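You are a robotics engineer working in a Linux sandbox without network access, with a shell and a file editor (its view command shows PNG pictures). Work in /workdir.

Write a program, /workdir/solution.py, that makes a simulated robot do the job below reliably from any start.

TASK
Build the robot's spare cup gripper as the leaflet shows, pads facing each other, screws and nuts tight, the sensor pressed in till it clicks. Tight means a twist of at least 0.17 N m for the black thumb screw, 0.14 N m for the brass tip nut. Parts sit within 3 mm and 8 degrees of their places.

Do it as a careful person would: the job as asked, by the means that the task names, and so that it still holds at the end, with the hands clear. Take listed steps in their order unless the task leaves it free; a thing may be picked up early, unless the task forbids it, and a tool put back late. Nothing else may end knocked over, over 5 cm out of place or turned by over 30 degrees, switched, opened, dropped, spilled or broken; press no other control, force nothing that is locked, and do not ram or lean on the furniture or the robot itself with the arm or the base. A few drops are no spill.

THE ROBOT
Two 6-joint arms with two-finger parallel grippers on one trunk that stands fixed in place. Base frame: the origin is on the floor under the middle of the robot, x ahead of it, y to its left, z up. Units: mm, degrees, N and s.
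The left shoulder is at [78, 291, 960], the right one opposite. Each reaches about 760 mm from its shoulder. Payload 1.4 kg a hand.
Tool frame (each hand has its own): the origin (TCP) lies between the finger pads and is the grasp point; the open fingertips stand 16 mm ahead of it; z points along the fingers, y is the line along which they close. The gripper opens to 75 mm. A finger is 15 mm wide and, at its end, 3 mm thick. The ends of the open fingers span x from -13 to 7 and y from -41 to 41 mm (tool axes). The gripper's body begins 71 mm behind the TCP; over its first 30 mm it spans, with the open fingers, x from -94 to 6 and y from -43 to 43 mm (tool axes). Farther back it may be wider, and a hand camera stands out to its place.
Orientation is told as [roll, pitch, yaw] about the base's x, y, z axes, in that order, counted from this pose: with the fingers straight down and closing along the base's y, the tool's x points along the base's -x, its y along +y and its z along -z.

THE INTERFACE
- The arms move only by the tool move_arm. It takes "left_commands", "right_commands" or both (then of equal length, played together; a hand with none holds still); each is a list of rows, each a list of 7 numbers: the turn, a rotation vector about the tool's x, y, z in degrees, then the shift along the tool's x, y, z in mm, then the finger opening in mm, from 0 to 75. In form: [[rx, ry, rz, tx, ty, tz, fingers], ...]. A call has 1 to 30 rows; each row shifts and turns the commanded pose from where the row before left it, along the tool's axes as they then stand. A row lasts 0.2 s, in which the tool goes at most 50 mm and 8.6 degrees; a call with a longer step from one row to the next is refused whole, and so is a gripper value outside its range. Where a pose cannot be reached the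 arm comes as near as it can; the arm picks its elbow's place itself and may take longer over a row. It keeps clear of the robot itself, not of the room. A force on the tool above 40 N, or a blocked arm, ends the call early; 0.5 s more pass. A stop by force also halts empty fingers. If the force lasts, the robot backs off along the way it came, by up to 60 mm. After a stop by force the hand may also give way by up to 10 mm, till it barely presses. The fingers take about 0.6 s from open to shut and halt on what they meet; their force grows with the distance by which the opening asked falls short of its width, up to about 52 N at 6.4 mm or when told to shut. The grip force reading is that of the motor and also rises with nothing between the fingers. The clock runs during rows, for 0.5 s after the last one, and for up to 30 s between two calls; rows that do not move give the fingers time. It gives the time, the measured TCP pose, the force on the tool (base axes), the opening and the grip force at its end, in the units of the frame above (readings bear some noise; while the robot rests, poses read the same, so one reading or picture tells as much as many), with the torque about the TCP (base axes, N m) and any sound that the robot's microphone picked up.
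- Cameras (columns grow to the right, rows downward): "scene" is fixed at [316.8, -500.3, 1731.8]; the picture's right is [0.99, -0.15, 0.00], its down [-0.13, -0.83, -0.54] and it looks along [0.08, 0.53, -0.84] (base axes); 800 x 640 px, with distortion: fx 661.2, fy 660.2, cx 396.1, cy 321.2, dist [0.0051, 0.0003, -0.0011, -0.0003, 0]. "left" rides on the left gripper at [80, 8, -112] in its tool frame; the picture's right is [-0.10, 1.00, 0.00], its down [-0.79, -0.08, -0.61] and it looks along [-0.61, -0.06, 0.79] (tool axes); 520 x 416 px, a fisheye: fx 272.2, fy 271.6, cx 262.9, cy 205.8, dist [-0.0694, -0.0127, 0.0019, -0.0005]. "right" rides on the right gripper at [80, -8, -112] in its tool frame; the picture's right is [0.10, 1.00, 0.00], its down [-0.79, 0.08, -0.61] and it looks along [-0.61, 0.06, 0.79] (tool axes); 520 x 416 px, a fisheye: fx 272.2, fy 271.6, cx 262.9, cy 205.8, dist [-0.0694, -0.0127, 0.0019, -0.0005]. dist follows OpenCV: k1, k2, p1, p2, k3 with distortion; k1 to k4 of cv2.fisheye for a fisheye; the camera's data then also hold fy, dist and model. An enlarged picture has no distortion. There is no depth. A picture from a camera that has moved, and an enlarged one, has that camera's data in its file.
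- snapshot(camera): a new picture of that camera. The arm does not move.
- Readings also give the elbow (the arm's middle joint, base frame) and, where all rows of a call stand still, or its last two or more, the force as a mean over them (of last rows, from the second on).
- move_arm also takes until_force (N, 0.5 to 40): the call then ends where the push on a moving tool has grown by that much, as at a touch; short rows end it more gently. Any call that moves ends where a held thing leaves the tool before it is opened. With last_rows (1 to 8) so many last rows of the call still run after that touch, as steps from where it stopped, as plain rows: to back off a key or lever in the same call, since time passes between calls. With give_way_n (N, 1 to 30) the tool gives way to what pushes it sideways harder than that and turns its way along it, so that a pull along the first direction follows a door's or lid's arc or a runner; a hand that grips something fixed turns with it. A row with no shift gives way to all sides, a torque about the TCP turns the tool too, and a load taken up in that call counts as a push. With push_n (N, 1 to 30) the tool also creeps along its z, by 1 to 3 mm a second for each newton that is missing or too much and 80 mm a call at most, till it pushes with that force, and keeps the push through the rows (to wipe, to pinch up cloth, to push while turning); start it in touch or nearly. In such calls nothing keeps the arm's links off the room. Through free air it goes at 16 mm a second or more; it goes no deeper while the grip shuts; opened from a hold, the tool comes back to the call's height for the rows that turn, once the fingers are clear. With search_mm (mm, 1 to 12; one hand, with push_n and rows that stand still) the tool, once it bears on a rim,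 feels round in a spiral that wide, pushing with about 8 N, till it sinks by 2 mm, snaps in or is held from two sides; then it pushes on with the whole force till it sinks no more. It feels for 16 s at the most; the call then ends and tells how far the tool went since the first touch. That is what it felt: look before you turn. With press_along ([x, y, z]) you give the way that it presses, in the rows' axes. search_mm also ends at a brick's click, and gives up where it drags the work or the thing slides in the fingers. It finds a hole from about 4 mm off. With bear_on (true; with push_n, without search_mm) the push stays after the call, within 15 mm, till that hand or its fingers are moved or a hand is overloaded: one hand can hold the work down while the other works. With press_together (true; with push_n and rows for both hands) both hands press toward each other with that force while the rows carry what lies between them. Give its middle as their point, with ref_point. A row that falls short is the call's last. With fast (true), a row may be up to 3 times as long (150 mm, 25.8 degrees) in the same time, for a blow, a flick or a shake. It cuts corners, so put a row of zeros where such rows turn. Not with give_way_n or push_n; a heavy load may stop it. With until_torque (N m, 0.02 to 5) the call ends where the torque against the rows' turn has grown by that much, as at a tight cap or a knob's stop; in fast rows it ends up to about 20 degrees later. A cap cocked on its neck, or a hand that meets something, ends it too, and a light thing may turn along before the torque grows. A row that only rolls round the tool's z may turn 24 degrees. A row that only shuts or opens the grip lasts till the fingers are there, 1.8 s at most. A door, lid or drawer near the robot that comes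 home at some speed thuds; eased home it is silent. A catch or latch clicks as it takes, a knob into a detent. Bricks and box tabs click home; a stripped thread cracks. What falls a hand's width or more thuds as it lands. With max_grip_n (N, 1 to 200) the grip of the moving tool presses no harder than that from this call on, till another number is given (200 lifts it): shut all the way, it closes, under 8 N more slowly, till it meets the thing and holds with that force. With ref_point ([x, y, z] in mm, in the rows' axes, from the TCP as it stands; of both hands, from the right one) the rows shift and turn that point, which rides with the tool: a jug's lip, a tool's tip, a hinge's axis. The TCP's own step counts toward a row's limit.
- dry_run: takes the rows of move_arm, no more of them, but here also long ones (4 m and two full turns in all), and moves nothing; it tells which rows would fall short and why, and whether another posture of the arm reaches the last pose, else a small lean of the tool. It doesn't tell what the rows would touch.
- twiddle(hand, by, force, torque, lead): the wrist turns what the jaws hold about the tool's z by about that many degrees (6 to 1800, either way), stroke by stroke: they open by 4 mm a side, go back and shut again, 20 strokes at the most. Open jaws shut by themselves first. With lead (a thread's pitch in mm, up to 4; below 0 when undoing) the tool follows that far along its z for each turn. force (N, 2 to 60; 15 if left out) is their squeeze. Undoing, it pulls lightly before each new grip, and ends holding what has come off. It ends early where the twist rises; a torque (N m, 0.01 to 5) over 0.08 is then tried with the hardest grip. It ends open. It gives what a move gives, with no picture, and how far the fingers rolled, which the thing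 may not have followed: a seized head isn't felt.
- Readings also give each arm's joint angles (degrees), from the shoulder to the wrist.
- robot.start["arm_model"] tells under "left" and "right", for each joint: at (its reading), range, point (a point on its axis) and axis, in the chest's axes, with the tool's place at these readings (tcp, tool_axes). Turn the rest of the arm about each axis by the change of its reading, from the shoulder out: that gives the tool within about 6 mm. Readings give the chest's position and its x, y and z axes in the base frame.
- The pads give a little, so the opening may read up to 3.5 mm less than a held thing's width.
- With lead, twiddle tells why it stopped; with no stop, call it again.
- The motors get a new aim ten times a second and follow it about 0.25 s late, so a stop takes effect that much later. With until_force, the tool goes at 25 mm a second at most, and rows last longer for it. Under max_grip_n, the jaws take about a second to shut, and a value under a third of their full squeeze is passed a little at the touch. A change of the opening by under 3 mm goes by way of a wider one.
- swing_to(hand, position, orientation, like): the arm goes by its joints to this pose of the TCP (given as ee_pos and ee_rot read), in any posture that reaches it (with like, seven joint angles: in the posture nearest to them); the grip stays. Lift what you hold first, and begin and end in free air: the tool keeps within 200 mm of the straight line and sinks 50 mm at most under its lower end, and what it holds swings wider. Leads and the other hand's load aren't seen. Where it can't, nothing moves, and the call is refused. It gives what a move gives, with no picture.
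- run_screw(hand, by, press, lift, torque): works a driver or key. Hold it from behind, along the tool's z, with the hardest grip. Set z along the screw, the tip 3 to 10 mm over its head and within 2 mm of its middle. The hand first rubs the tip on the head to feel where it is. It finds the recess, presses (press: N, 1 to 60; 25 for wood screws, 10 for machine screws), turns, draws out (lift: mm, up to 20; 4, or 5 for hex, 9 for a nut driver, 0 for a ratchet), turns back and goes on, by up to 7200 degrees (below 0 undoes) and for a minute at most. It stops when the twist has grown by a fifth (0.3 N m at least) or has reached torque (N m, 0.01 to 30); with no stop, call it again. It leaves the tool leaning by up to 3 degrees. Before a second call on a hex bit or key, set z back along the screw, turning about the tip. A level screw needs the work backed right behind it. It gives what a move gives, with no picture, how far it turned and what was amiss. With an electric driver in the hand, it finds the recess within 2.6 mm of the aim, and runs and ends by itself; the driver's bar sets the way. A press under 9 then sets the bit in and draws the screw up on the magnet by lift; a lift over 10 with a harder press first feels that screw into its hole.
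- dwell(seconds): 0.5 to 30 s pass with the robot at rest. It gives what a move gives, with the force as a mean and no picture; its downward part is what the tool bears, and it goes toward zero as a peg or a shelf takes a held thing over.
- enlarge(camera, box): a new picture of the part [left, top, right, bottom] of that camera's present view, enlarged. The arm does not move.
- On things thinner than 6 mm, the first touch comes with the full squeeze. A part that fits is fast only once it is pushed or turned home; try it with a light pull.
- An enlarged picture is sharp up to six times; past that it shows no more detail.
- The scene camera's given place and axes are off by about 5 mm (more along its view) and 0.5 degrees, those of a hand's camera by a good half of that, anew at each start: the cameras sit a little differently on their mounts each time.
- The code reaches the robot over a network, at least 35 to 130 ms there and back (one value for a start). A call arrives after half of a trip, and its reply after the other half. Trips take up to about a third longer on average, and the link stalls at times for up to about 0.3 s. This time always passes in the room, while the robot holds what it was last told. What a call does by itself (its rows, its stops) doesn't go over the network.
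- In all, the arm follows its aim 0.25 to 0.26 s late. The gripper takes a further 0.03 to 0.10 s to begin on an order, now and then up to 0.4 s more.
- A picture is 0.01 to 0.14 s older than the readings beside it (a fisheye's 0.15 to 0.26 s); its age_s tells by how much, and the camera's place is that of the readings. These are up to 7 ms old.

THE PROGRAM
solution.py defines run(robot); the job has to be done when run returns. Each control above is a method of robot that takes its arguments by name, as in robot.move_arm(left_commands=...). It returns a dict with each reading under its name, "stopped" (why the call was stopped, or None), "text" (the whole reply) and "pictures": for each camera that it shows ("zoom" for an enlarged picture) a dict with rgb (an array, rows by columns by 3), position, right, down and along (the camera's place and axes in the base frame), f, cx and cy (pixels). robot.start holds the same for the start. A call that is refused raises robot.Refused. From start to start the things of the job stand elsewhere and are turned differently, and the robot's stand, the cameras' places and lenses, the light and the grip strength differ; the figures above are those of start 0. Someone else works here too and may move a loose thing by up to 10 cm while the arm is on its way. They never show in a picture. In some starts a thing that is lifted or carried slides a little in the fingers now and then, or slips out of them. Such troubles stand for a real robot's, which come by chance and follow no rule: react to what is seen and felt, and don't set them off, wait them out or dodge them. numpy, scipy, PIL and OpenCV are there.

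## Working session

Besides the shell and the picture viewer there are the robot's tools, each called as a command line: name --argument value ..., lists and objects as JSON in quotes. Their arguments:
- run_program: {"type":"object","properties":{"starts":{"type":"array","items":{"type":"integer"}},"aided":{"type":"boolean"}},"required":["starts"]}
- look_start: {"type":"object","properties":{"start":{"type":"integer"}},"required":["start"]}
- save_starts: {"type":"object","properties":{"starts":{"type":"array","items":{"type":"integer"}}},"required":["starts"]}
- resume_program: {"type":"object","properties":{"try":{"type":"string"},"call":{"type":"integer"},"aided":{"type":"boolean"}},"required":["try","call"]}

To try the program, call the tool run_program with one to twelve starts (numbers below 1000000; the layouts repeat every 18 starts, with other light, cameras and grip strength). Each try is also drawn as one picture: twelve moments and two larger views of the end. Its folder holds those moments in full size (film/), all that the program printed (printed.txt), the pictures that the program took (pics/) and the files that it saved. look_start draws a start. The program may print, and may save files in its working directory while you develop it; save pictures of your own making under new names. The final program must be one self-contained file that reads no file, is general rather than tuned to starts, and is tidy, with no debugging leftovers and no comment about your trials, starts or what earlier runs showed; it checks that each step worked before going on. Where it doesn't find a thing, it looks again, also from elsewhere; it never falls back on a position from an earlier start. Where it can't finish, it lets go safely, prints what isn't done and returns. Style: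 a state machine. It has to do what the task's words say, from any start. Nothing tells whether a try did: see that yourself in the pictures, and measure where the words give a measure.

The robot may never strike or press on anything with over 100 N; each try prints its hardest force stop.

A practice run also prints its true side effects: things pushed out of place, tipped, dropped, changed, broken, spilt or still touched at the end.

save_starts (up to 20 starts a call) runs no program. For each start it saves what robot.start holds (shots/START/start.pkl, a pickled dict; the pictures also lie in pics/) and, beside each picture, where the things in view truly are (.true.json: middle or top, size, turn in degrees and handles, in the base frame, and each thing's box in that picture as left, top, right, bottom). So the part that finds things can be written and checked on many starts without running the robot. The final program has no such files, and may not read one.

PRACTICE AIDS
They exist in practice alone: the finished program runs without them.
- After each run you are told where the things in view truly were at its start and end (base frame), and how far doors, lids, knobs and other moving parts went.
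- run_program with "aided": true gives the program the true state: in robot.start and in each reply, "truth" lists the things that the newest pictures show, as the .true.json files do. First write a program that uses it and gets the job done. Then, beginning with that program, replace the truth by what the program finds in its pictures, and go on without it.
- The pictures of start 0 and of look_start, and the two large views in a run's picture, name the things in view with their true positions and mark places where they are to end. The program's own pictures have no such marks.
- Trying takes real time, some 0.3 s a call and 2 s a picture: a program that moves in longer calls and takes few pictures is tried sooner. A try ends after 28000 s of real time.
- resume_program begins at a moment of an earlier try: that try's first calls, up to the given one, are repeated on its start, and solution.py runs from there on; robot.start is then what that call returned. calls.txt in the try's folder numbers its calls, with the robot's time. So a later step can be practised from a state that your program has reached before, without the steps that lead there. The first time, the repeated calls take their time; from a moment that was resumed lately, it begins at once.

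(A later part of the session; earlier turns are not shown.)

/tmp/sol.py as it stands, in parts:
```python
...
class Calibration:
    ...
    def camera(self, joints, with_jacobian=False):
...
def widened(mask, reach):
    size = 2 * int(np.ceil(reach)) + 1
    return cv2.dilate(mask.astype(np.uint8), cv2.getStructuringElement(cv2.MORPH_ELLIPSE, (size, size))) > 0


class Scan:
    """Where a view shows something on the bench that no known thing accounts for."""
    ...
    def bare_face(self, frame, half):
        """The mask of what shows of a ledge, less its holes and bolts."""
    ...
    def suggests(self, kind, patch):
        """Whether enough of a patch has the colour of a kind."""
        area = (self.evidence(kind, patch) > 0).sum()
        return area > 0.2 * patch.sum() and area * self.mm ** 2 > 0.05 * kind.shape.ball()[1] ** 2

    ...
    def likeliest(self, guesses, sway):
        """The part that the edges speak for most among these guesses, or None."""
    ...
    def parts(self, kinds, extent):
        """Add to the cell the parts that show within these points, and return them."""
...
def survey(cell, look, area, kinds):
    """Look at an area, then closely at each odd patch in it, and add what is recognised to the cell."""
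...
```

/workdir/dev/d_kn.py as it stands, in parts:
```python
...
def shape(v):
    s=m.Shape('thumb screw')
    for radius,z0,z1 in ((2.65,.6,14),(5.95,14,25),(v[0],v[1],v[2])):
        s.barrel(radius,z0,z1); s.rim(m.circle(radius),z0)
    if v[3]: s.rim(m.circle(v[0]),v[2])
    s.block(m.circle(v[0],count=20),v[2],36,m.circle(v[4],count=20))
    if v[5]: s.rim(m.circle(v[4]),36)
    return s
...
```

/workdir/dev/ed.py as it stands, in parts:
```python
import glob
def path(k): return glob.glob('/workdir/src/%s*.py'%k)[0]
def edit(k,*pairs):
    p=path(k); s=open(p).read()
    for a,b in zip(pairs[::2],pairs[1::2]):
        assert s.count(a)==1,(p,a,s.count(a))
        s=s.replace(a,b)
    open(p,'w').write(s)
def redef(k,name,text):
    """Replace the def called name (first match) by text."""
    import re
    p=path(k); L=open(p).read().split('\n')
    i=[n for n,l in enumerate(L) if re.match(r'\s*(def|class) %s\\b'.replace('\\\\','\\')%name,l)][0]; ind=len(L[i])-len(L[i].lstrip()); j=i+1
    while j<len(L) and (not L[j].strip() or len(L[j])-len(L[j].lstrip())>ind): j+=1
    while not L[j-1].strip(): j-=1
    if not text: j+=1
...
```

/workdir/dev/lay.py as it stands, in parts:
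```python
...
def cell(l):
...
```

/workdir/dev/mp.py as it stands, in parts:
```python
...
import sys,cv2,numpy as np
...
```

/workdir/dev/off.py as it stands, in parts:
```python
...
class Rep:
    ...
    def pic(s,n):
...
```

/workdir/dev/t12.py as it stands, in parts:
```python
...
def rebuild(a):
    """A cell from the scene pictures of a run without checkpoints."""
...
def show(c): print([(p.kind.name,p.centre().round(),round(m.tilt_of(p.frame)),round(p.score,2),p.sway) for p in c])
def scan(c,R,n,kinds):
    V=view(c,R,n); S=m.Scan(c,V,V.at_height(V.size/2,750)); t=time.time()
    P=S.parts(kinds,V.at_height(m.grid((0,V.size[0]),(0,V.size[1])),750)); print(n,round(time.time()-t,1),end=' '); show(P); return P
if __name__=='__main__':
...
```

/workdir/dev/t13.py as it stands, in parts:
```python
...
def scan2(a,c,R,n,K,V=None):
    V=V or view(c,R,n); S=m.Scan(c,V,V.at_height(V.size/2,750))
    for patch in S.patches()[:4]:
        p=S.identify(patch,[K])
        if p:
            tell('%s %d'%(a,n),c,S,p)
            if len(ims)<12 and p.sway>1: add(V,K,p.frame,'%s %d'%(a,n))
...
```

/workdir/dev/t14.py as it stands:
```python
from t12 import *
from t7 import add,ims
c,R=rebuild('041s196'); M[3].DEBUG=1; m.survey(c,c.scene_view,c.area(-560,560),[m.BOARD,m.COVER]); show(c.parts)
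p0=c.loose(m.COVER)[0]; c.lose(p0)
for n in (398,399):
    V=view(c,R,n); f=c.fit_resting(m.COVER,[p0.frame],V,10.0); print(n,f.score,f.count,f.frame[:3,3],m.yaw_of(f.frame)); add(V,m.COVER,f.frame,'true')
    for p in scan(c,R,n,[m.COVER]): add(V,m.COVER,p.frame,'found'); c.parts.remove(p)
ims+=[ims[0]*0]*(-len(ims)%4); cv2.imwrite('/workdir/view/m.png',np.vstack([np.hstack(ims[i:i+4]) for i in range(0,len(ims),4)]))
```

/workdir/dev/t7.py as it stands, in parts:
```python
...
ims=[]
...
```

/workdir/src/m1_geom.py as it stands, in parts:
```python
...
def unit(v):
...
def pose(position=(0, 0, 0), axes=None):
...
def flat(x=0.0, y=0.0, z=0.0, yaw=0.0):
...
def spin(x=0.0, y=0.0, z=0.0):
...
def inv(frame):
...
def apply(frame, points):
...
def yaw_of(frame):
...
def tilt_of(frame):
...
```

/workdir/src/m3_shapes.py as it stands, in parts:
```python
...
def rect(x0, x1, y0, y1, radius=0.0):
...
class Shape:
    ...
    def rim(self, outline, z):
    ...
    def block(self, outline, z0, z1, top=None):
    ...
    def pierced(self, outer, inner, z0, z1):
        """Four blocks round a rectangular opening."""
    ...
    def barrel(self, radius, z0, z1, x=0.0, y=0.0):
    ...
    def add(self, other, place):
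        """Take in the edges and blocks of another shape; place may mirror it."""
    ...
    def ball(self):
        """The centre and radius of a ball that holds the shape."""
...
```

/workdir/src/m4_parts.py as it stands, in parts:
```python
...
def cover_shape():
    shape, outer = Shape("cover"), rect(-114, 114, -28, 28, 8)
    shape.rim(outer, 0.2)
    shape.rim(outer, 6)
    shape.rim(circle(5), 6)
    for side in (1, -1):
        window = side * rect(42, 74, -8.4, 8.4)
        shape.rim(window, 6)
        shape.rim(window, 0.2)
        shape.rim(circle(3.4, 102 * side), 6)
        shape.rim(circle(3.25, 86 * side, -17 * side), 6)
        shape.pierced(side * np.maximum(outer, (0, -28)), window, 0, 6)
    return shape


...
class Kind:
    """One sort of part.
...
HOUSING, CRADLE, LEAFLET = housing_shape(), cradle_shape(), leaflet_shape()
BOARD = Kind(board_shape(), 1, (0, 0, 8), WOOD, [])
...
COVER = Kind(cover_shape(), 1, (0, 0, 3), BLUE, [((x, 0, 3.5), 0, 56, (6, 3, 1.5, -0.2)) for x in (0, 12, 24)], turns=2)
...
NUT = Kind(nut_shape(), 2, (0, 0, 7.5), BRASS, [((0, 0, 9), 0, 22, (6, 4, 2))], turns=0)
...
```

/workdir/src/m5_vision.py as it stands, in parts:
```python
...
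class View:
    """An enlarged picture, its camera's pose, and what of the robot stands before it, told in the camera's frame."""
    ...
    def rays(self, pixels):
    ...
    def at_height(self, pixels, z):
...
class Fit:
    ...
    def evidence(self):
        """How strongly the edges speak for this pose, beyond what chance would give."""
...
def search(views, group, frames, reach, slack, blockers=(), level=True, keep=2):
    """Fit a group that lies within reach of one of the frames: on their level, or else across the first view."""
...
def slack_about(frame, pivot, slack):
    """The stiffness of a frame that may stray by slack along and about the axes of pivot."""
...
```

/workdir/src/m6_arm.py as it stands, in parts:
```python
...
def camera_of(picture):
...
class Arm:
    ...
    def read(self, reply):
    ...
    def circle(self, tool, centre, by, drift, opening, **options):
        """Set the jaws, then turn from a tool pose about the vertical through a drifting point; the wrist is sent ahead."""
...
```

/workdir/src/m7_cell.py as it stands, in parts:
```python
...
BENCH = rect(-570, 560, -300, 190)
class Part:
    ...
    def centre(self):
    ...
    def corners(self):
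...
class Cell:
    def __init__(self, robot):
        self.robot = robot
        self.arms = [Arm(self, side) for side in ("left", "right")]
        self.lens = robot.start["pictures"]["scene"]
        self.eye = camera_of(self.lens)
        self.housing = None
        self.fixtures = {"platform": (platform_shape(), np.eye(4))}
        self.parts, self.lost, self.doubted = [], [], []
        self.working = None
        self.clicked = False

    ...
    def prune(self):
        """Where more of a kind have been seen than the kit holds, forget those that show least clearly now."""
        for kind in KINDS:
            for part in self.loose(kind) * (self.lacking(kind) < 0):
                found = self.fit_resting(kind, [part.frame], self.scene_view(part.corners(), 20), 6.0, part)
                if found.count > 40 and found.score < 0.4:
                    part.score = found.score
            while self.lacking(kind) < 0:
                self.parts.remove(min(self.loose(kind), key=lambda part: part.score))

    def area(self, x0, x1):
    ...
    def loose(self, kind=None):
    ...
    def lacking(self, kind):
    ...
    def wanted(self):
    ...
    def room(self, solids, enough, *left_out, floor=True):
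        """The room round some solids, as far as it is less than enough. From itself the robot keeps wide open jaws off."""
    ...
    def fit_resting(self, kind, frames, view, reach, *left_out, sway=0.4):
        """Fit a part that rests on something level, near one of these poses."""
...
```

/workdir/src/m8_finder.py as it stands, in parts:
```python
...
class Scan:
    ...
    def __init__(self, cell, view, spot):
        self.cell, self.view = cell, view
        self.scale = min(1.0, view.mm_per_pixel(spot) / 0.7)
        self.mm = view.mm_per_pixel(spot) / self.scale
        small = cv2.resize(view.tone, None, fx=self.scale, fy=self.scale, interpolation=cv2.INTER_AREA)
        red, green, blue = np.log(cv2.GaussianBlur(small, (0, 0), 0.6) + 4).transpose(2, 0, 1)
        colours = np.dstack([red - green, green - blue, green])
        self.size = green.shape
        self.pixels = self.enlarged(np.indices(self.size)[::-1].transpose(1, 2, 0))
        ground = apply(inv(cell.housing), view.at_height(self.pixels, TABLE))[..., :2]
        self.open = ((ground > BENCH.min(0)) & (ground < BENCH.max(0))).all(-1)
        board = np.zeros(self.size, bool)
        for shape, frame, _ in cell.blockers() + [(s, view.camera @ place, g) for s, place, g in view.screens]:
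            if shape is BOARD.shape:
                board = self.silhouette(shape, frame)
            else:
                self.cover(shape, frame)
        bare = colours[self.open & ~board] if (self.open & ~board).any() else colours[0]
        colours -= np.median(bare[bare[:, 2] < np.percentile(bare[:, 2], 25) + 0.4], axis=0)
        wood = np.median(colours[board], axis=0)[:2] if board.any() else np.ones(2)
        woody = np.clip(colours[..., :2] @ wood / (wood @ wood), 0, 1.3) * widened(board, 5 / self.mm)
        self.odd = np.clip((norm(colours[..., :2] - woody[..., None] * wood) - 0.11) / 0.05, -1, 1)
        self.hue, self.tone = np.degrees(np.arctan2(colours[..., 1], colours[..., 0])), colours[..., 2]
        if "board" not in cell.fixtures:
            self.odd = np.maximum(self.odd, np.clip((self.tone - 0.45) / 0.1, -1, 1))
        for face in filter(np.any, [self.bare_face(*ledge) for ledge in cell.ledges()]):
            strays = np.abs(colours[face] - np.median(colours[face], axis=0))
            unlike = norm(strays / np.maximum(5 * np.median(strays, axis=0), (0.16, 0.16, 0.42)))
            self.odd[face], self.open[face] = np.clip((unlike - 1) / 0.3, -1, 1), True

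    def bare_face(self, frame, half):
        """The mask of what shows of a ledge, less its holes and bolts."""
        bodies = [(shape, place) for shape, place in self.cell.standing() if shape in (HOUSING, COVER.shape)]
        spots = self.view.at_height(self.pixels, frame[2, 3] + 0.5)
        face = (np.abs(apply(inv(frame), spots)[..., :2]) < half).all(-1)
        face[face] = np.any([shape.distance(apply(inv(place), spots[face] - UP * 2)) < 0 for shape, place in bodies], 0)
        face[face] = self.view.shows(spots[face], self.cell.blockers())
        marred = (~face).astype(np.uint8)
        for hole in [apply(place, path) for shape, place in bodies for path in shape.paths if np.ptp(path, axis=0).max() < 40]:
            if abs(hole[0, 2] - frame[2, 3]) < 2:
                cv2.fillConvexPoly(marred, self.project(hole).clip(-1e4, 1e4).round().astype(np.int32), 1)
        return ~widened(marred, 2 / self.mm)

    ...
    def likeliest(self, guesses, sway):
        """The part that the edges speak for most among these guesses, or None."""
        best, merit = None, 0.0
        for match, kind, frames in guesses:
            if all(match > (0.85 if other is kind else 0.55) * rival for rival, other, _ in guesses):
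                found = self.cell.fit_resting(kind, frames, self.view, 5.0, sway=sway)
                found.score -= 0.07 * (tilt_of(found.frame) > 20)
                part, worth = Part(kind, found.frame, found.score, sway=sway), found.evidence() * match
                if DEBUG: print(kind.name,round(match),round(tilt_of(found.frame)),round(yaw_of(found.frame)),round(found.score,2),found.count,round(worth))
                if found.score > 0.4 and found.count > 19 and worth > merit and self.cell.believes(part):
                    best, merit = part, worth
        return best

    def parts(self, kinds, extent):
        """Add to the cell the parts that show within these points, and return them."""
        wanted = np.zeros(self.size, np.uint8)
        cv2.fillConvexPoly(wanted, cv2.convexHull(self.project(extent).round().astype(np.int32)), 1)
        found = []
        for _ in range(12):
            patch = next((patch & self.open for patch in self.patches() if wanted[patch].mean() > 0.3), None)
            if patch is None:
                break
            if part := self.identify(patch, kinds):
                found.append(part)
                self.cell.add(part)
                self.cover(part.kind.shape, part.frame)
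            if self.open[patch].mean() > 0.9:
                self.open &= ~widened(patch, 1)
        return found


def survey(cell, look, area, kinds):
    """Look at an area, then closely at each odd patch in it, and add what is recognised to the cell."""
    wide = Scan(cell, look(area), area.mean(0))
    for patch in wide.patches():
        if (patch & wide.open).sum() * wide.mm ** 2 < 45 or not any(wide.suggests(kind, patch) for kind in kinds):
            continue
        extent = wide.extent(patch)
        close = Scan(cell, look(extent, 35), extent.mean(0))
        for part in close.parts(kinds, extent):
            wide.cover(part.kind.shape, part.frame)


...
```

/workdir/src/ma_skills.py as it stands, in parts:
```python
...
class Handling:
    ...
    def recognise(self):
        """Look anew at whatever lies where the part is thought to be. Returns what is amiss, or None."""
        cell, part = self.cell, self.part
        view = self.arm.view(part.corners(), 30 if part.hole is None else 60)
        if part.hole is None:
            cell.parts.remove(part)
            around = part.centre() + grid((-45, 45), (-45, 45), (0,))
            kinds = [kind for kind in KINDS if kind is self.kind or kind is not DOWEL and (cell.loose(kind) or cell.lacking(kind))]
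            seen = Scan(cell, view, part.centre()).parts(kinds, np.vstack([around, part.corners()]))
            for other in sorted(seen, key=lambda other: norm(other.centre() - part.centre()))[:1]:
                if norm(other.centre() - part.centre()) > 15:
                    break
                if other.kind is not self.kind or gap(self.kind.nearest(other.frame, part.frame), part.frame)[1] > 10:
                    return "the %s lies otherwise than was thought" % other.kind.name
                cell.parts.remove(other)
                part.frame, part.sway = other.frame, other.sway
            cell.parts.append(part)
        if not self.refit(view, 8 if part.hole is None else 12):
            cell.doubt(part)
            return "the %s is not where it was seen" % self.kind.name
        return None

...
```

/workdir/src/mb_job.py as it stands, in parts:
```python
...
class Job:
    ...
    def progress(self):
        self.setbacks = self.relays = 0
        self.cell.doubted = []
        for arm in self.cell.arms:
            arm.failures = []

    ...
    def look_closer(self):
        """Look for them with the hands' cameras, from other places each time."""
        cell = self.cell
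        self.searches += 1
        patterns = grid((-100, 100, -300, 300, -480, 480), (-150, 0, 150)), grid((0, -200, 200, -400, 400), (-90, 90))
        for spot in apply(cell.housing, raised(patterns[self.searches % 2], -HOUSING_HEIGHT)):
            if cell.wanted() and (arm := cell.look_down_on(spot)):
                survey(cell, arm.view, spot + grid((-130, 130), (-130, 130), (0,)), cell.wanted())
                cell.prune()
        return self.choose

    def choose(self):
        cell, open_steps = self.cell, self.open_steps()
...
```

View /workdir/view/m.png

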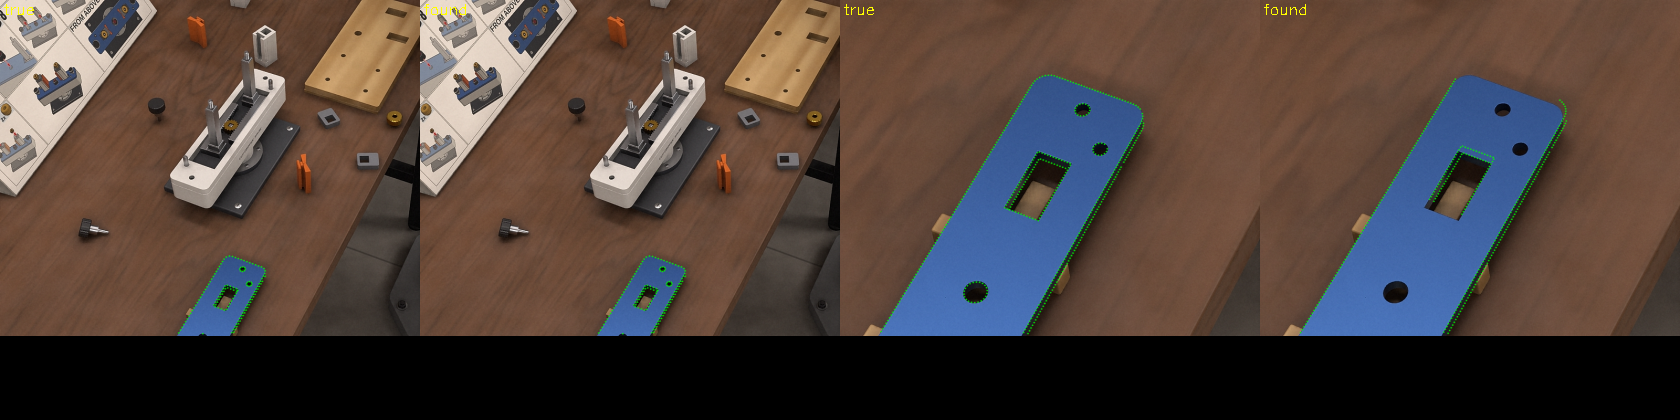

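```bash
cd /workdir/dev && export OMP_NUM_THREADS=1 && cat > e1.py <<'EOF'
from ed import *
edit('m4','''    shape.rim(outer, 0.2)
    shape.rim(outer, 6)
    shape.rim(circle(5), 6)
    for side in (1, -1):
        window = side * rect(42, 74, -8.4, 8.4)
        shape.rim(window, 6)
        shape.rim(window, 0.2)
        shape.rim(circle(3.4, 102 * side), 6)
        shape.rim(circle(3.25, 86 * side, -17 * side), 6)
        shape.pierced(side * np.maximum(outer, (0, -28)), window, 0, 6)
''','''    outlines = [outer, circle(5)]
    for side in (1, -1):
        window = side * rect(42, 74, -8.4, 8.4)
        outlines += [window, circle(3.4, 102 * side), circle(3.25, 86 * side, -17 * side)]
        shape.pierced(side * np.maximum(outer, (0, -28)), window, 0, 6)
    for outline, z in itertools.product(outlines, (0.2, 6)):
        shape.rim(outline, z)
''')
edit('m7','''        self.parts, self.lost, self.doubted = [], [], []
''','''        self.parts, self.lost, self.doubted = [], [], []
        self.elusive = []
''',
'''self.parts.remove(min(self.loose(kind), key=lambda part: part.score))''',
'''self.parts.remove(min(self.loose(kind), key=lambda part: part.score - part.sway / 40))''')
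edit('m8','''            self.odd[face], self.open[face] = np.clip((unlike - 1) / 0.3, -1, 1), True
''','''            self.odd[face], self.open[face] = np.clip((unlike - 1) / 0.3, -1, 1), True
        self.shaded = np.zeros(self.size, bool)
        if board.any() and (cell.lost or cell.elusive):
            self.shaded = widened(board, 2 / self.mm) & ~self.bare_face(cell.fixtures["board"][1] @ flat(z=16), (125, 60))
''',
'''shape in (HOUSING, COVER.shape)]''','''shape in (HOUSING, COVER.shape, BOARD.shape)]''',
'''                found = self.cell.fit_resting(kind, frames, self.view, 5.0, sway=sway)''',
'''                found = self.cell.fit_resting(kind, frames, self.view, max(5.0, kind.shape.ball()[1] / 13), sway=sway)''',
'''    def parts(self, kinds, extent):
        """Add to the cell the parts that show within these points, and return them."""''',
'''    def parts(self, kinds, extent, fallen):
        """Add to the cell the parts that show within these points, and return them."""''',
'''self.identify(patch, kinds):''','''self.identify(patch, kinds, fallen):''',
'''close.parts(kinds, extent):''','''close.parts(kinds, extent, cell.elusive):''',
'''    if "board" not in cell.fixtures:
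        survey(cell, cell.scene_view, cell.area(-560, 560), [BOARD, COVER])
''','''    if large := [BOARD] * ("board" not in cell.fixtures) + [COVER] * cell.lacking(COVER):
        survey(cell, cell.scene_view, cell.area(-560, 560), large)
''')
redef('m8','identify','''
    def identify(self, patch, kinds, fallen):
        """The part that makes a patch, or None. The fallen kinds may lean on something; the board's shade is not taken for them."""
        kinds = [kind for kind in kinds if self.suggests(kind, patch)]
        part = self.likeliest([guess for kind in kinds for guess in self.guesses(kind, patch, [rest for rest, _ in kind.rests])], 0.4)
        for kind in kinds:
            if kind in fallen and (not part or part.score < 0.55) and self.shaded[patch].mean() < 0.85:
                guesses = sorted(self.guesses(kind, patch, kind.leanings), key=lambda guess: -guess[0])
                leaning = self.likeliest(guesses[:14], 10.0)
                if leaning and leaning.score > (part.score if part else 0.4) + 0.08 and self.possible(leaning):
                    return leaning
        return part

    def possible(self, part):
        """Whether a part would lie on the bench, inside nothing else, and mostly on patches of its colour."""
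        silhouette = self.silhouette(part.kind.shape, part.frame) & self.open
        coloured = (self.evidence(part.kind, silhouette) > 0) & ~self.shaded[silhouette]
        spot = apply(inv(self.cell.housing), part.centre())[:2]
        return (coloured.sum() > 0.5 * silhouette.sum() and (spot == spot.clip(BENCH.min(0), BENCH.max(0))).all()
                and self.cell.room([(part.kind.shape, part.frame)], 1) > -5)
''')
edit('ma','''            seen = Scan(cell, view, part.centre()).parts(kinds, np.vstack([around, part.corners()]))
''','''            fallen = cell.elusive + [lost.kind for lost in cell.lost[-1:]]
            seen = Scan(cell, view, part.centre()).parts(kinds, np.vstack([around, part.corners()]), fallen)
''')
edit('mb','''        """Look for them with the hands' cameras, from other places each time."""''',
'''        """Look for them with the hands' cameras, from other places each time. What eludes those too may lie askew."""''',
'''                cell.prune()
        return self.choose
''','''                cell.prune()
        cell.elusive += cell.wanted()
        return self.choose
''')
EOF
python e1.py && sed -i 's/S.identify(patch,\[K\])/S.identify(patch,[K],[K])/' t13.py t7.py && sed -i 's/(0,V.size\[1\])),750)); print/(0,V.size[1])),750),kinds); print/' t12.py && python t13.py 2>&1 | cut -c1-200; python t14.py | cut -c1-200 | grep -v "^cover [0-9]* [1-9]"; cat t_find.py | head -50; grep -n "def nut_shape" -A14 ../src/m4_parts.py
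```

```text
202 79 pinion [597. 436. 744.] tilt 0 score 0.75 count 77 sway 0.4 open 1.00 fill 0.93 room 13.2 low 740.0
040s190 1156 pad [398. -36. 758.] tilt 64 score 0.56 count 81 sway 10.0 open 0.37 fill 0.37 room 0.4 low 740.9
040s190 1163 pad [401. -43. 758.] tilt 63 score 0.74 count 178 sway 10.0 open 0.54 fill 0.54 room 3.8 low 740.8
040s186 834 pad [624. -53. 755.] tilt 88 score 0.82 count 136 sway 10.0 open 0.81 fill 0.81 room 6.5 low 744.3
040s189 88 pinion [520. 150. 808.] tilt 41 score 0.53 count 39 sway 10.0 open 0.68 fill 0.63 room -1.1 low 799.3
040s189 93 pinion [520. 150. 808.] tilt 41 score 0.51 count 39 sway 10.0 open 0.68 fill 0.63 room -1.1 low 799.3
040s189 95 pinion [520. 150. 808.] tilt 41 score 0.52 count 39 sway 10.0 open 0.68 fill 0.63 room -1.1 low 799.3
039s176 90 pinion [316. 442. 808.] tilt 49 score 0.63 count 58 sway 10.0 open 0.79 fill 0.78 room -1.4 low 798.7
039s176 95 pinion [316. 441. 810.] tilt 49 score 0.65 count 50 sway 10.0 open 0.80 fill 0.80 room -0.1 low 800.1
039s176 98 pinion [316. 441. 810.] tilt 49 score 0.64 count 49 sway 10.0 open 0.80 fill 0.80 room -0.1 low 800.1
board 25526 0 45 0.8 323 230529
board 25526 180 -73 0.71 237 162968
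cover 21940 0 45 0.75 437 207040
[('dowel', array([333., -44., 759.]), 0, 0.6, 0.4), ('dowel', array([298., -79., 759.]), 0, 0.6, 0.4), ('cover', array([673., 273., 755.]), 0, np.float64(0.75), 0.4)]
398 0.7908041747217056 139 [666.98 273.94 751.88] 46.65496994265067
cover 6288 0 47 0.79 139 36387
398 6.7 [('cover', array([667., 274., 755.]), 0, np.float64(0.79), 0.4)]
399 0.8667800303206703 458 [667.02 273.77 751.68] 46.65716428617943
cover 5846 0 47 0.87 458 71146
399 0.3 [('cover', array([667., 274., 755.]), 0, np.float64(0.87), 0.4)]
from emu import *
from m8_finder import *
from truths import things
ims=[];labs=[]
for st in map(int,sys.argv[1:]):
    R=Emu('011_start%d'%st); cell=Cell(R); t=time.time()
    cell.housing=R.d['housing']; cell.eye=R.d['eye']; cell.fixtures['housing']=HOUSING,cell.housing
    ok=cell.find_leaflet()
    area=lambda x0,x1: apply(cell.housing,grid((x0,x1),(-220,190),(-70,-20)))
    survey(cell,cell.scene_view,area(-560,560),[BOARD,COVER])
    for x in (-380,0,380): survey(cell,cell.scene_view,area(x-200,x+200),[k for k in KINDS if k is not DOWEL])
    print(st,'leaf',ok,'board','board' in cell.fixtures,'pics',R.n,'%.1fs'%(time.time()-t))
    T=things(st%18); left=list(cell.parts); out=[]
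    for th in T:
        c=np.array(th['centre']); p=min(left,key=lambda p:norm(p.centre()-c)) if left else None
        nm=th['name'].split()[-1]
        if p is None or norm(p.centre()-c)>22: out.append('MISS '+nm); continue
        left.remove(p); k=p.kind
        dy=0 if k.round else wrap(yaw_of(p.frame)+180-th['yaw'],360/k.turns)
        if k.name.split()[-1]!=nm or abs(tilt_of(p.frame)-th['tilt'])>10 or (abs(dy)>6 and th['tilt']<5): out.append('BAD %s as %s tilt %d dy %d %.2f'%(nm,k.name,tilt_of(p.frame),dy,p.score))
        elif 0<p.score<0.65: out.append('low %s %.2f'%(nm,p.score))
    print('   ',out,'extra',[(p.kind.name,int(tilt_of(p.frame)),round(p.score,2)) for p in left])
    v=cell.scene_view(area(-520,480)); v.screens=(); im=bgr(v)
    for s,f in cell.standing():
        if s.paths: draw(v,[(s,np.eye(4))],f,im,spacing=3)
    ims.append(im); labs.append(st)
    pickle.dump(dict(fixtures={k:f for k,(s,f) in cell.fixtures.items()},parts=[(p.kind.name,p.frame) for p in cell.parts]),open('dev/found_%d.pkl'%st,'wb'))
mont(ims,min(len(ims),2),'view/m.png',None,labs)
136:def nut_shape():
137-    shape = Shape("tip nut")
138-    shape.barrel(8.3, 0, 4)
139-    shape.barrels.append((np.zeros(2), 11.35, 4, 13))
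140-    shape.block(circle(11, count=20), 4, 13)
141-    shape.block(circle(11, count=20), 13, 14, circle(10.1, count=20))
142-    for radius, z in ((3.9, 0), (8.3, 0), (11, 4), (11.1, 13), (10.15, 14), (3.9, 14)):
143-        shape.rim(circle(radius), z)
144-    return shape
145-
146-
147-@functools.lru_cache(None)
148-def jaws_shape(opening):
149-    """The robot's own fingers, in the tool's frame."""
150-    jaw, tip = Shape("jaw"), [(5.7, 0, 15.8), (5.7, 2.85, 15.8), (-5.35, 2.85, 16), (-5.35, 0, 16)]
```

```bash
cd /workdir/dev && export OMP_NUM_THREADS=1 && cat > e1.py <<'EOF'
from ed import *
edit('mb','''        self.cell.doubted = []
        for arm in self.cell.arms:''','''        self.cell.doubted, self.cell.elusive = [], []
        for arm in self.cell.arms:''')
edit('m7','''        self.parts, self.lost, self.doubted = [], [], []
        self.elusive = []
''','''        self.parts, self.lost, self.doubted, self.elusive = [], [], [], []
''')
EOF
python e1.py; cat > t15.py <<'EOF'
from t12 import *
for s in sys.argv[1:]:
    c,R=rebuild('041s'+s); m.survey(c,c.scene_view,c.area(-560,560),[m.BOARD,m.COVER]); f=c.fixtures['board'][1]; print(s,f[:3,3].round(1),round(m.yaw_of(f),1),round(m.tilt_of(f)),end=' '); show(c.loose(m.COVER))
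EOF
(python t15.py 192 193 194 195 196 197 > /tmp/a.txt 2>&1 &) ; python t15.py 198 199 200 201 202 203; sleep 2; cat /tmp/a.txt; cat ../runs/041_start193/printed.txt; grep -n "left the tool\|leaves\|slip" ../runs/041_start193/calls.txt | head; ls ../runs/041_start193; cat pl.py
```

```text
198 [ 371.8 -147.5  740.5] 89.7 0 [('cover', array([378., 412., 755.]), 0, np.float64(0.79), 0.4)]
199 [365.4 -70.8 739.9] 90.1 0 [('cover', array([346., 412., 755.]), 0, np.float64(0.78), 0.4)]
200 [ 409.2 -454.1  740.2] 90.6 1 [('cover', array([346., 191., 754.]), 0, np.float64(0.85), 0.4)]
201 [ 264.7 -132.1  739.9] 48.0 0 [('cover', array([683., 324., 755.]), 0, np.float64(0.77), 0.4)]
202 [417.2 -87.1 739.8] 89.9 0 [('cover', array([462., 547., 755.]), 0, np.float64(0.88), 0.4)]
Setback: the pinion is not where it was seen
Setback: the left arm was stopped on its way: stopped in row 8 (left hand): the held thing left the tool; the commanded pose is now the measured one
Setback: the finger slipped out of the jaws
Setback: no tip plate is in sight
Setback: the right arm was stopped on its way: stopped in row 15 (right hand): the held thing left the tool; the commanded pose is now the measured one
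Setback: the tip nut lies otherwise than was thought
Setback: the tip nut lies otherwise than was thought
Setback: the tip nut lies otherwise than was thought
Setback: the tip nut lies otherwise than was thought
Setback: the tip nut lies otherwise than was thought
The gripper is built.
calls.txt
film
film.png
pics
printed.txt
solution.py
"""pl.py run from to [h|s] -> list of picture calls"""
import sys,json
from sf import picmap,rundir
pm=picmap(rundir(sys.argv[1])); f0=json.load(open(rundir(sys.argv[1])+'/pics/000_scene.json'))
print(*['%s:%d'%(sys.argv[1],n) for n,f in sorted(pm.items()) if int(sys.argv[2])<=n<=int(sys.argv[3]) and ('s' if json.load(open(f[:-4]+'.json'))['position']==f0['position'] else 'h') in (sys.argv[4:] or ['hs'])[0]])Traceback (most recent call last):
  File "/workdir/dev/t15.py", line 3, in <module>
    c,R=rebuild('041s'+s); m.survey(c,c.scene_view,c.area(-560,560),[m.BOARD,m.COVER]); f=c.fixtures['board'][1]; print(s,f[:3,3].round(1),round(m.yaw_of(f),1),round(m.tilt_of(f)),end=' '); show(c.loose(m.COVER))
        ~~~~~~~^^^^^^^^^^
  File "/workdir/dev/t12.py", line 8, in rebuild
    assert c.find_housing()
           ~~~~~~~~~~~~~~^^
AssertionError
```

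```bash
cd /workdir/dev && export OMP_NUM_THREADS=1 && (python t15.py 193 194 > /tmp/a.txt 2>&1 &) ; python t15.py 195 197; cat /tmp/a.txt; head -c 600 ../runs/041_start193/calls.txt; wc -l ../runs/041_start193/calls.txt; python - <<'EOF'
import re
L=open('/workdir/runs/041_start193/calls.txt').read().split('\n')
s=''.join('s' if 'scene' in l else 'h' if 'enlarge' in l else '.' for l in L)
for i in range(900,len(s),150): print(i,s[i:i+150])
EOF
```

```text
195 [ 394.7 -115.7  740.2] 99.8 0 [('cover', array([392., 426., 755.]), 0, np.float64(0.87), 0.4)]
197 [495.7 -83.4 740.2] 86.8 1 [('cover', array([419., 416., 755.]), 0, np.float64(0.9), 0.4)]
1 3.3 s move_arm
2 5.8 s move_arm
3 5.8 s enlarge
4 9.5 s enlarge
5 11.4 s move_arm
6 13.1 s move_arm
7 13.1 s enlarge
8 15.0 s enlarge
9 15.4 s enlarge
10 16.5 s enlarge
11 17.0 s enlarge
12 17.2 s enlarge
13 17.5 s enlarge
14 18.0 s enlarge
15 18.4 s enlarge
16 22.1 s enlarge
17 24.1 s enlarge
18 24.9 s enlarge
19 25.2 s enlarge
20 26.9 s enlarge
21 28.1 s enlarge
22 30.2 s enlarge
23 31.1 s enlarge
24 32.4 s enlarge
25 34.2 s enlarge
26 34.6 s enlarge
27 34.9 s enlarge
28 35.3 s enlarge
29 35.6 s enlarge
30 36.0 s enlarge
31 37.8 s enlarge
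32 39.3 s enlarge
33 40.6 s enlarge
34 41.3 s enlar1406 ../runs/041_start193/calls.txt
900 .hh...hh.hh...hh.h..h............h.hhhhhhh..hhhhhhh..hhhhhhh...hh.hh.hh..hh.hhh.hh..hhh.hh.hhh..h.hhh.h..h.h.h..h.hh.h.hhhhhh..h..h.....hh..hh..hh.hh.
1050 hh..hh...h..h.........hhhhhhhh.h..h..h........hh...hh....hh.hh..hh..hh.....................hh..............hh...................hh...hh......hh.....hh
1200 .h.h.h..h.h..h...h........h...h....h...h......h.h..h......hh.hh...hh..hh...hh..hh.....hh..hh..hh.hh....hh.hh................hh..........hh...........h
1350 h.....hh.....hh....hh....hh....hh..hh..hh....hh.hh...hh..
```

```bash
cd /workdir/dev && export OMP_NUM_THREADS=1 && cat /tmp/a.txt; python mp.py 260 $(python pl.py 041s193 1072 1088) $(python pl.py 041s193 1200 1252) >/dev/null; tail -30 ../runs/041_start193/calls.txt | head -3
```

```text
193 [ 394.1 -220.   740.2] 89.4 1 [('cover', array([355., 380., 755.]), 0, np.float64(0.77), 0.4)]
194 [424.8 179.4 740. ] 138.8 0 [('cover', array([ 45., 571., 755.]), 0, np.float64(0.71), 0.4)]
1377 2323.4 s enlarge
1378 2325.5 s move_arm
1379 2327.5 s move_arm
```

View /workdir/view/m.png

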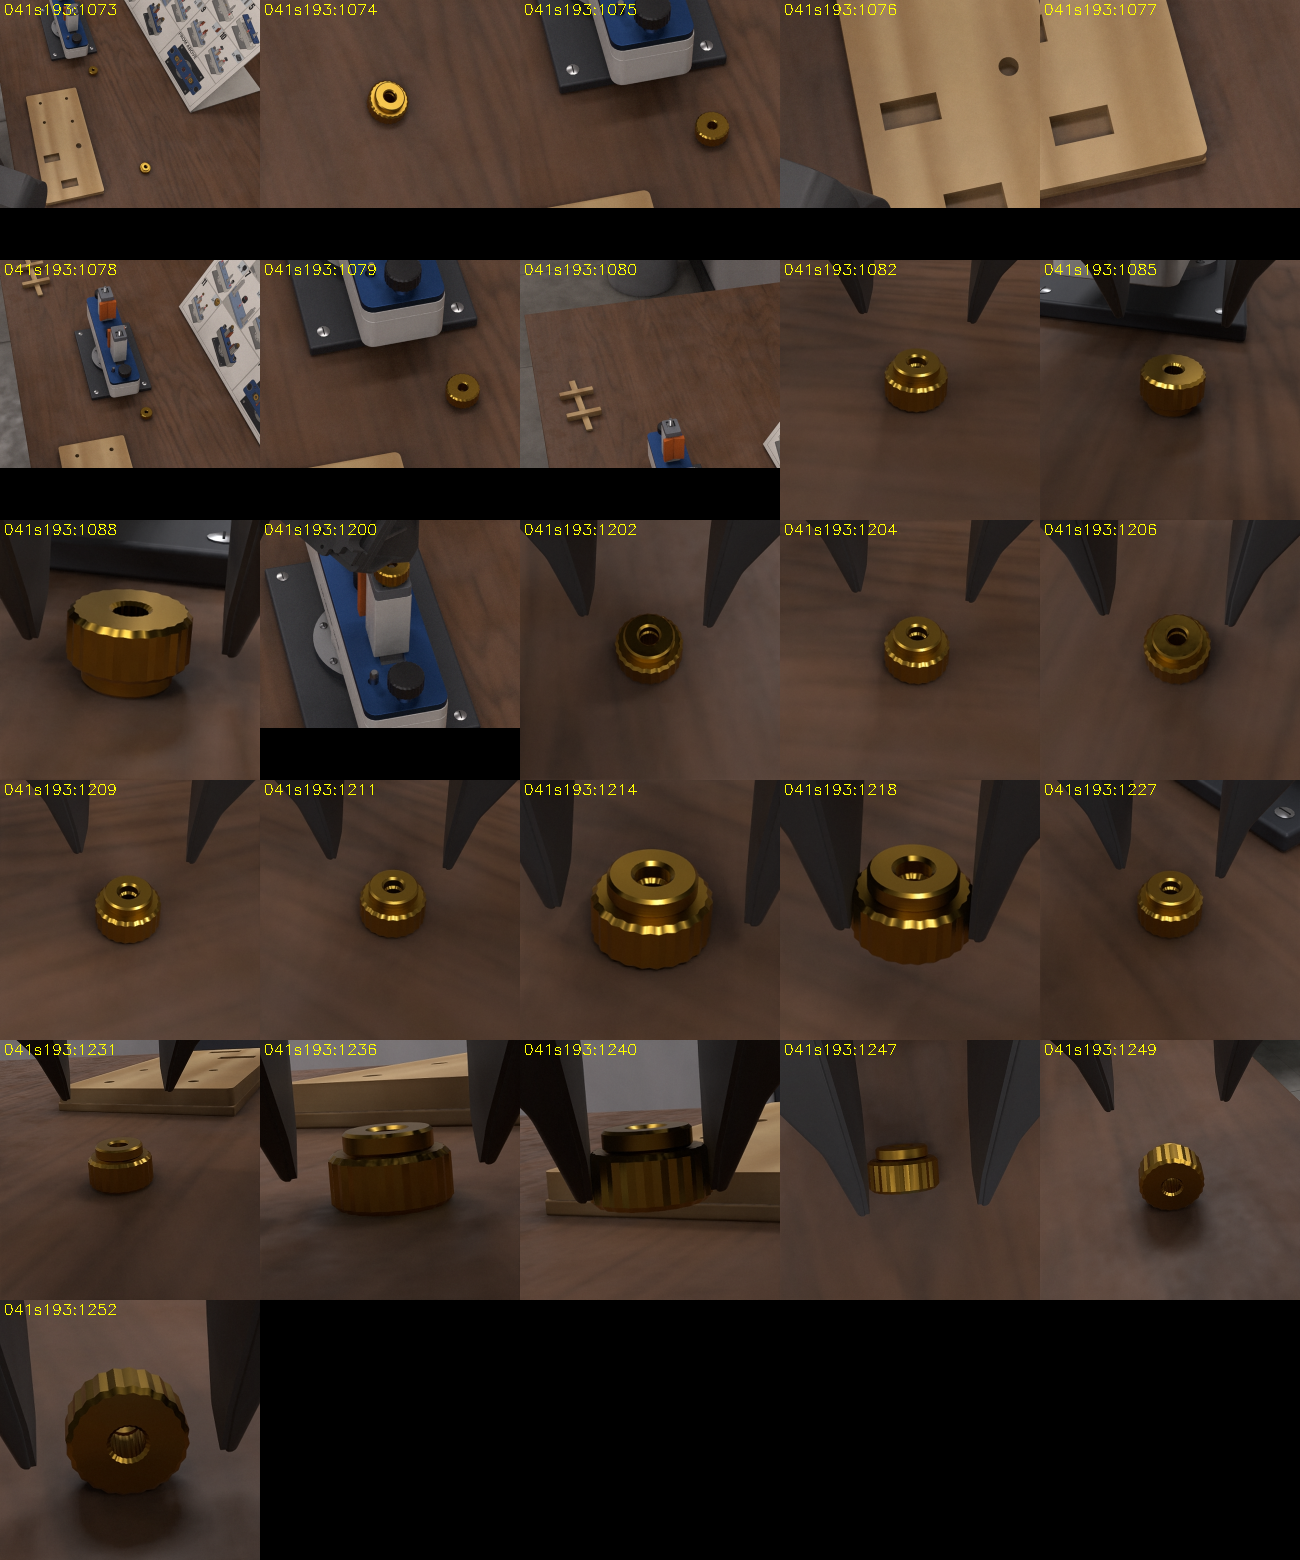

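```bash
cd /workdir/dev && export OMP_NUM_THREADS=1 && grep -n "def barrel" -A8 ../src/m3_shapes.py; grep -n "def edge_points" -A32 ../src/m3_shapes.py; cat > t16.py <<'EOF'
from t12 import *
from t7 import add,ims
c,R=rebuild('041s193'); circle=m.circle
def nut2(groove=2.8,r0=3.9,rc=8.3,ch=1):
    s=m.Shape('tip nut'); s.barrel(rc,0,groove); s.block(circle(6.5,count=12),groove,4)
    s.barrels.append((np.zeros(2),11.35,5,13)); s.block(circle(10.1,count=20),4,5,circle(11,count=20)); s.block(circle(11,count=20),5,13); s.block(circle(11,count=20),13,14,circle(10.1,count=20))
    for r,z in ((r0,0),(rc,0),(rc,groove),(10.15,4),(11.1,5),(11.1,13),(10.15,14),(3.9,14)): s.rim(circle(r),z)
    return m.Kind(s,2,(0,0,7.5),m.BRASS,m.NUT.grips,turns=0)
Ks=[m.NUT,nut2(),nut2(2.5,3.7,8.1),nut2(3.2,4.1,8.5)]
for n,fl in ((1074,1),(1075,0),(1079,0),(1082,1),(1085,0),(1088,0),(1202,1),(1204,1),(1206,1),(1209,1),(1214,1),(1231,1),(1236,1)):
    P=R.pic(n); sc=n<1081; V=m.View(P,c.eye if sc else m.camera_of(P)); t=V.tone; br=((t[...,1]-t[...,2])>0.6*t[...,1])&(t[...,1]>25)
    k,l,st,ce=cv2.connectedComponentsWithStats(cv2.morphologyEx(br.astype(np.uint8),cv2.MORPH_CLOSE,np.ones((9,9)))); j=1+st[1:,4].argmax(); px=st[j,:2]+st[j,2:4]/2
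    ray=m.unit(V.rays(px)); spot=V.at_height(px,747) if sc else V.camera[:3,3]+ray*22.7*V.f/st[j,2]
    out=[]
    for K in Ks:
        r=[]
        for flip in (0,1):
            f=m.pose(spot)@m.spin(y=180*flip)@m.flat(z=-7); sl=m.slack_about(f,m.pose(spot),(5,5,0.5 if sc else 3,0.4 if sc else 3,0.4 if sc else 3,10))
            r.append(m.search([V],[(K.shape,np.eye(4))],[f],4,sl))
        out.append('%.2f/%d %.2f/%d [%+.1f]'%(r[0].score,r[0].count,r[1].score,r[1].count,(r[fl].evidence()-r[1-fl].evidence())))
        if n in (1202,1214,1236,1088) and K in Ks[:2]: add(V,K,r[fl].frame,str(n))
    print(n,fl,' | '.join(out))
cv2.imwrite('/workdir/view/m.png',np.vstack([np.hstack(ims[i:i+4]) for i in range(0,len(ims),4)]))
EOF
python t16.py
```

```text
70:    def barrel(self, radius, z0, z1, x=0.0, y=0.0):
71-        self.barrels.append((np.array([x, y]), radius, z0, z1))
72-        self.block(circle(radius, x, y, 20), z0, z1)
73-
74-    def cone(self, r0, z0, r1, z1):
75-        self.block(circle(r0, count=20), z0, z1, circle(r1, count=20))
76-        self.rim(circle(r1), z1)
77-
78-    def add(self, other, place):
134:    def edge_points(self, eye, spacing):
135-        """Points on the edges that the eye sees, and their directions."""
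136-        spacing = 2 ** (round(2 * np.log2(spacing)) / 2)
137-        if spacing not in self.cache:
138-            self.cache[spacing] = [along_path(path, spacing) for path in self.paths]
139-        strands = list(self.cache[spacing])
140-        for centre, radius, z0, z1 in self.barrels:
141-            away = eye[:2] - centre
142-            opening = np.arccos(min(1.0, radius / max(norm(away), 1e-6)))
143-            for angle in np.arctan2(away[1], away[0]) + np.array([opening, -opening]):
144-                x, y = centre + radius * np.array([np.cos(angle), np.sin(angle)])
145-                strands.append(along_path(np.array([(x, y, z0), (x, y, z1)]), spacing))
146-        points = np.vstack([strand[0] for strand in strands])
147-        directions = np.vstack([strand[1] for strand in strands])
148-        across = norm(np.cross(directions, unit(points - eye)))
149-        seen = (np.arange(len(points)) * 0.618 % 1 < across + 0.1) & (across > 0.15)
150-        seen[seen] = ~self.hides(points[seen], eye, -0.06)
151-        return points[seen], directions[seen]
152-
153-
154-def along_path(path, spacing):
155-    legs = np.diff(path, axis=0)
156-    ends = np.r_[0, np.cumsum(norm(legs))]
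157-    count = max(int(round(ends[-1] / spacing)), 8 if len(path) > 8 else 1)
158-    at = (np.arange(count) + 0.5) * ends[-1] / count
159-    leg = np.searchsorted(ends, at) - 1
160-    directions = unit(legs)[leg]
161-    return path[leg] + directions * (at - ends[leg])[:, None], directions
162-
163-
164-def clearance(shape, frame, other, other_frame, enough):
165-    """The room between two shapes, as far as it is less than enough."""
166-    between = inv(frame) @ other_frame
1074 1 0.52/141 0.57/139 [+0.6] | 0.54/145 0.59/202 [+1.2] | 0.54/145 0.60/201 [+1.4] | 0.54/145 0.58/202 [+1.2]
1075 0 0.57/146 0.39/140 [+2.2] | 0.54/156 0.41/184 [+1.5] | 0.54/156 0.40/188 [+1.6] | 0.53/157 0.40/184 [+1.5]
1079 0 0.56/146 0.38/139 [+2.2] | 0.53/157 0.39/182 [+1.7] | 0.54/157 0.40/188 [+1.6] | 0.51/157 0.38/182 [+1.6]
1082 1 0.46/135 0.62/129 [+1.7] | 0.49/149 0.54/169 [+0.8] | 0.49/149 0.54/168 [+0.7] | 0.51/148 0.58/168 [+1.0]
1085 0 0.60/129 0.39/177 [+2.2] | 0.62/146 0.41/166 [+2.5] | 0.61/156 0.40/166 [+2.5] | 0.62/144 0.40/168 [+2.6]
1088 0 0.65/245 0.24/249 [+6.3] | 0.69/296 0.24/322 [+7.8] | 0.68/300 0.23/313 [+7.7] | 0.68/288 0.22/324 [+7.8]
1202 1 0.59/141 0.67/194 [+1.7] | 0.60/204 0.66/269 [+1.5] | 0.61/203 0.67/262 [+1.5] | 0.61/207 0.65/258 [+1.2]
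1204 1 0.51/144 0.66/131 [+1.6] | 0.48/160 0.58/174 [+1.5] | 0.46/160 0.56/173 [+1.4] | 0.44/155 0.57/173 [+1.8]
1206 1 0.57/141 0.61/196 [+1.1] | 0.57/142 0.60/274 [+1.7] | 0.56/143 0.61/261 [+2.0] | 0.57/147 0.59/184 [+0.7]
1209 1 0.49/143 0.65/132 [+1.8] | 0.50/157 0.58/174 [+1.3] | 0.47/161 0.57/175 [+1.5] | 0.44/161 0.61/177 [+2.3]
1214 1 0.46/277 0.63/259 [+2.8] | 0.51/302 0.63/338 [+2.5] | 0.51/301 0.63/337 [+2.4] | 0.51/305 0.64/344 [+2.6]
1231 1 0.35/109 0.61/121 [+2.8] | 0.30/147 0.60/152 [+3.7] | 0.29/144 0.58/151 [+3.6] | 0.29/144 0.63/156 [+4.2]
1236 1 0.47/225 0.45/220 [-0.4] | 0.46/274 0.27/283 [-3.2] | 0.45/279 0.27/283 [-2.9] | 0.43/279 0.27/287 [-2.6]
```

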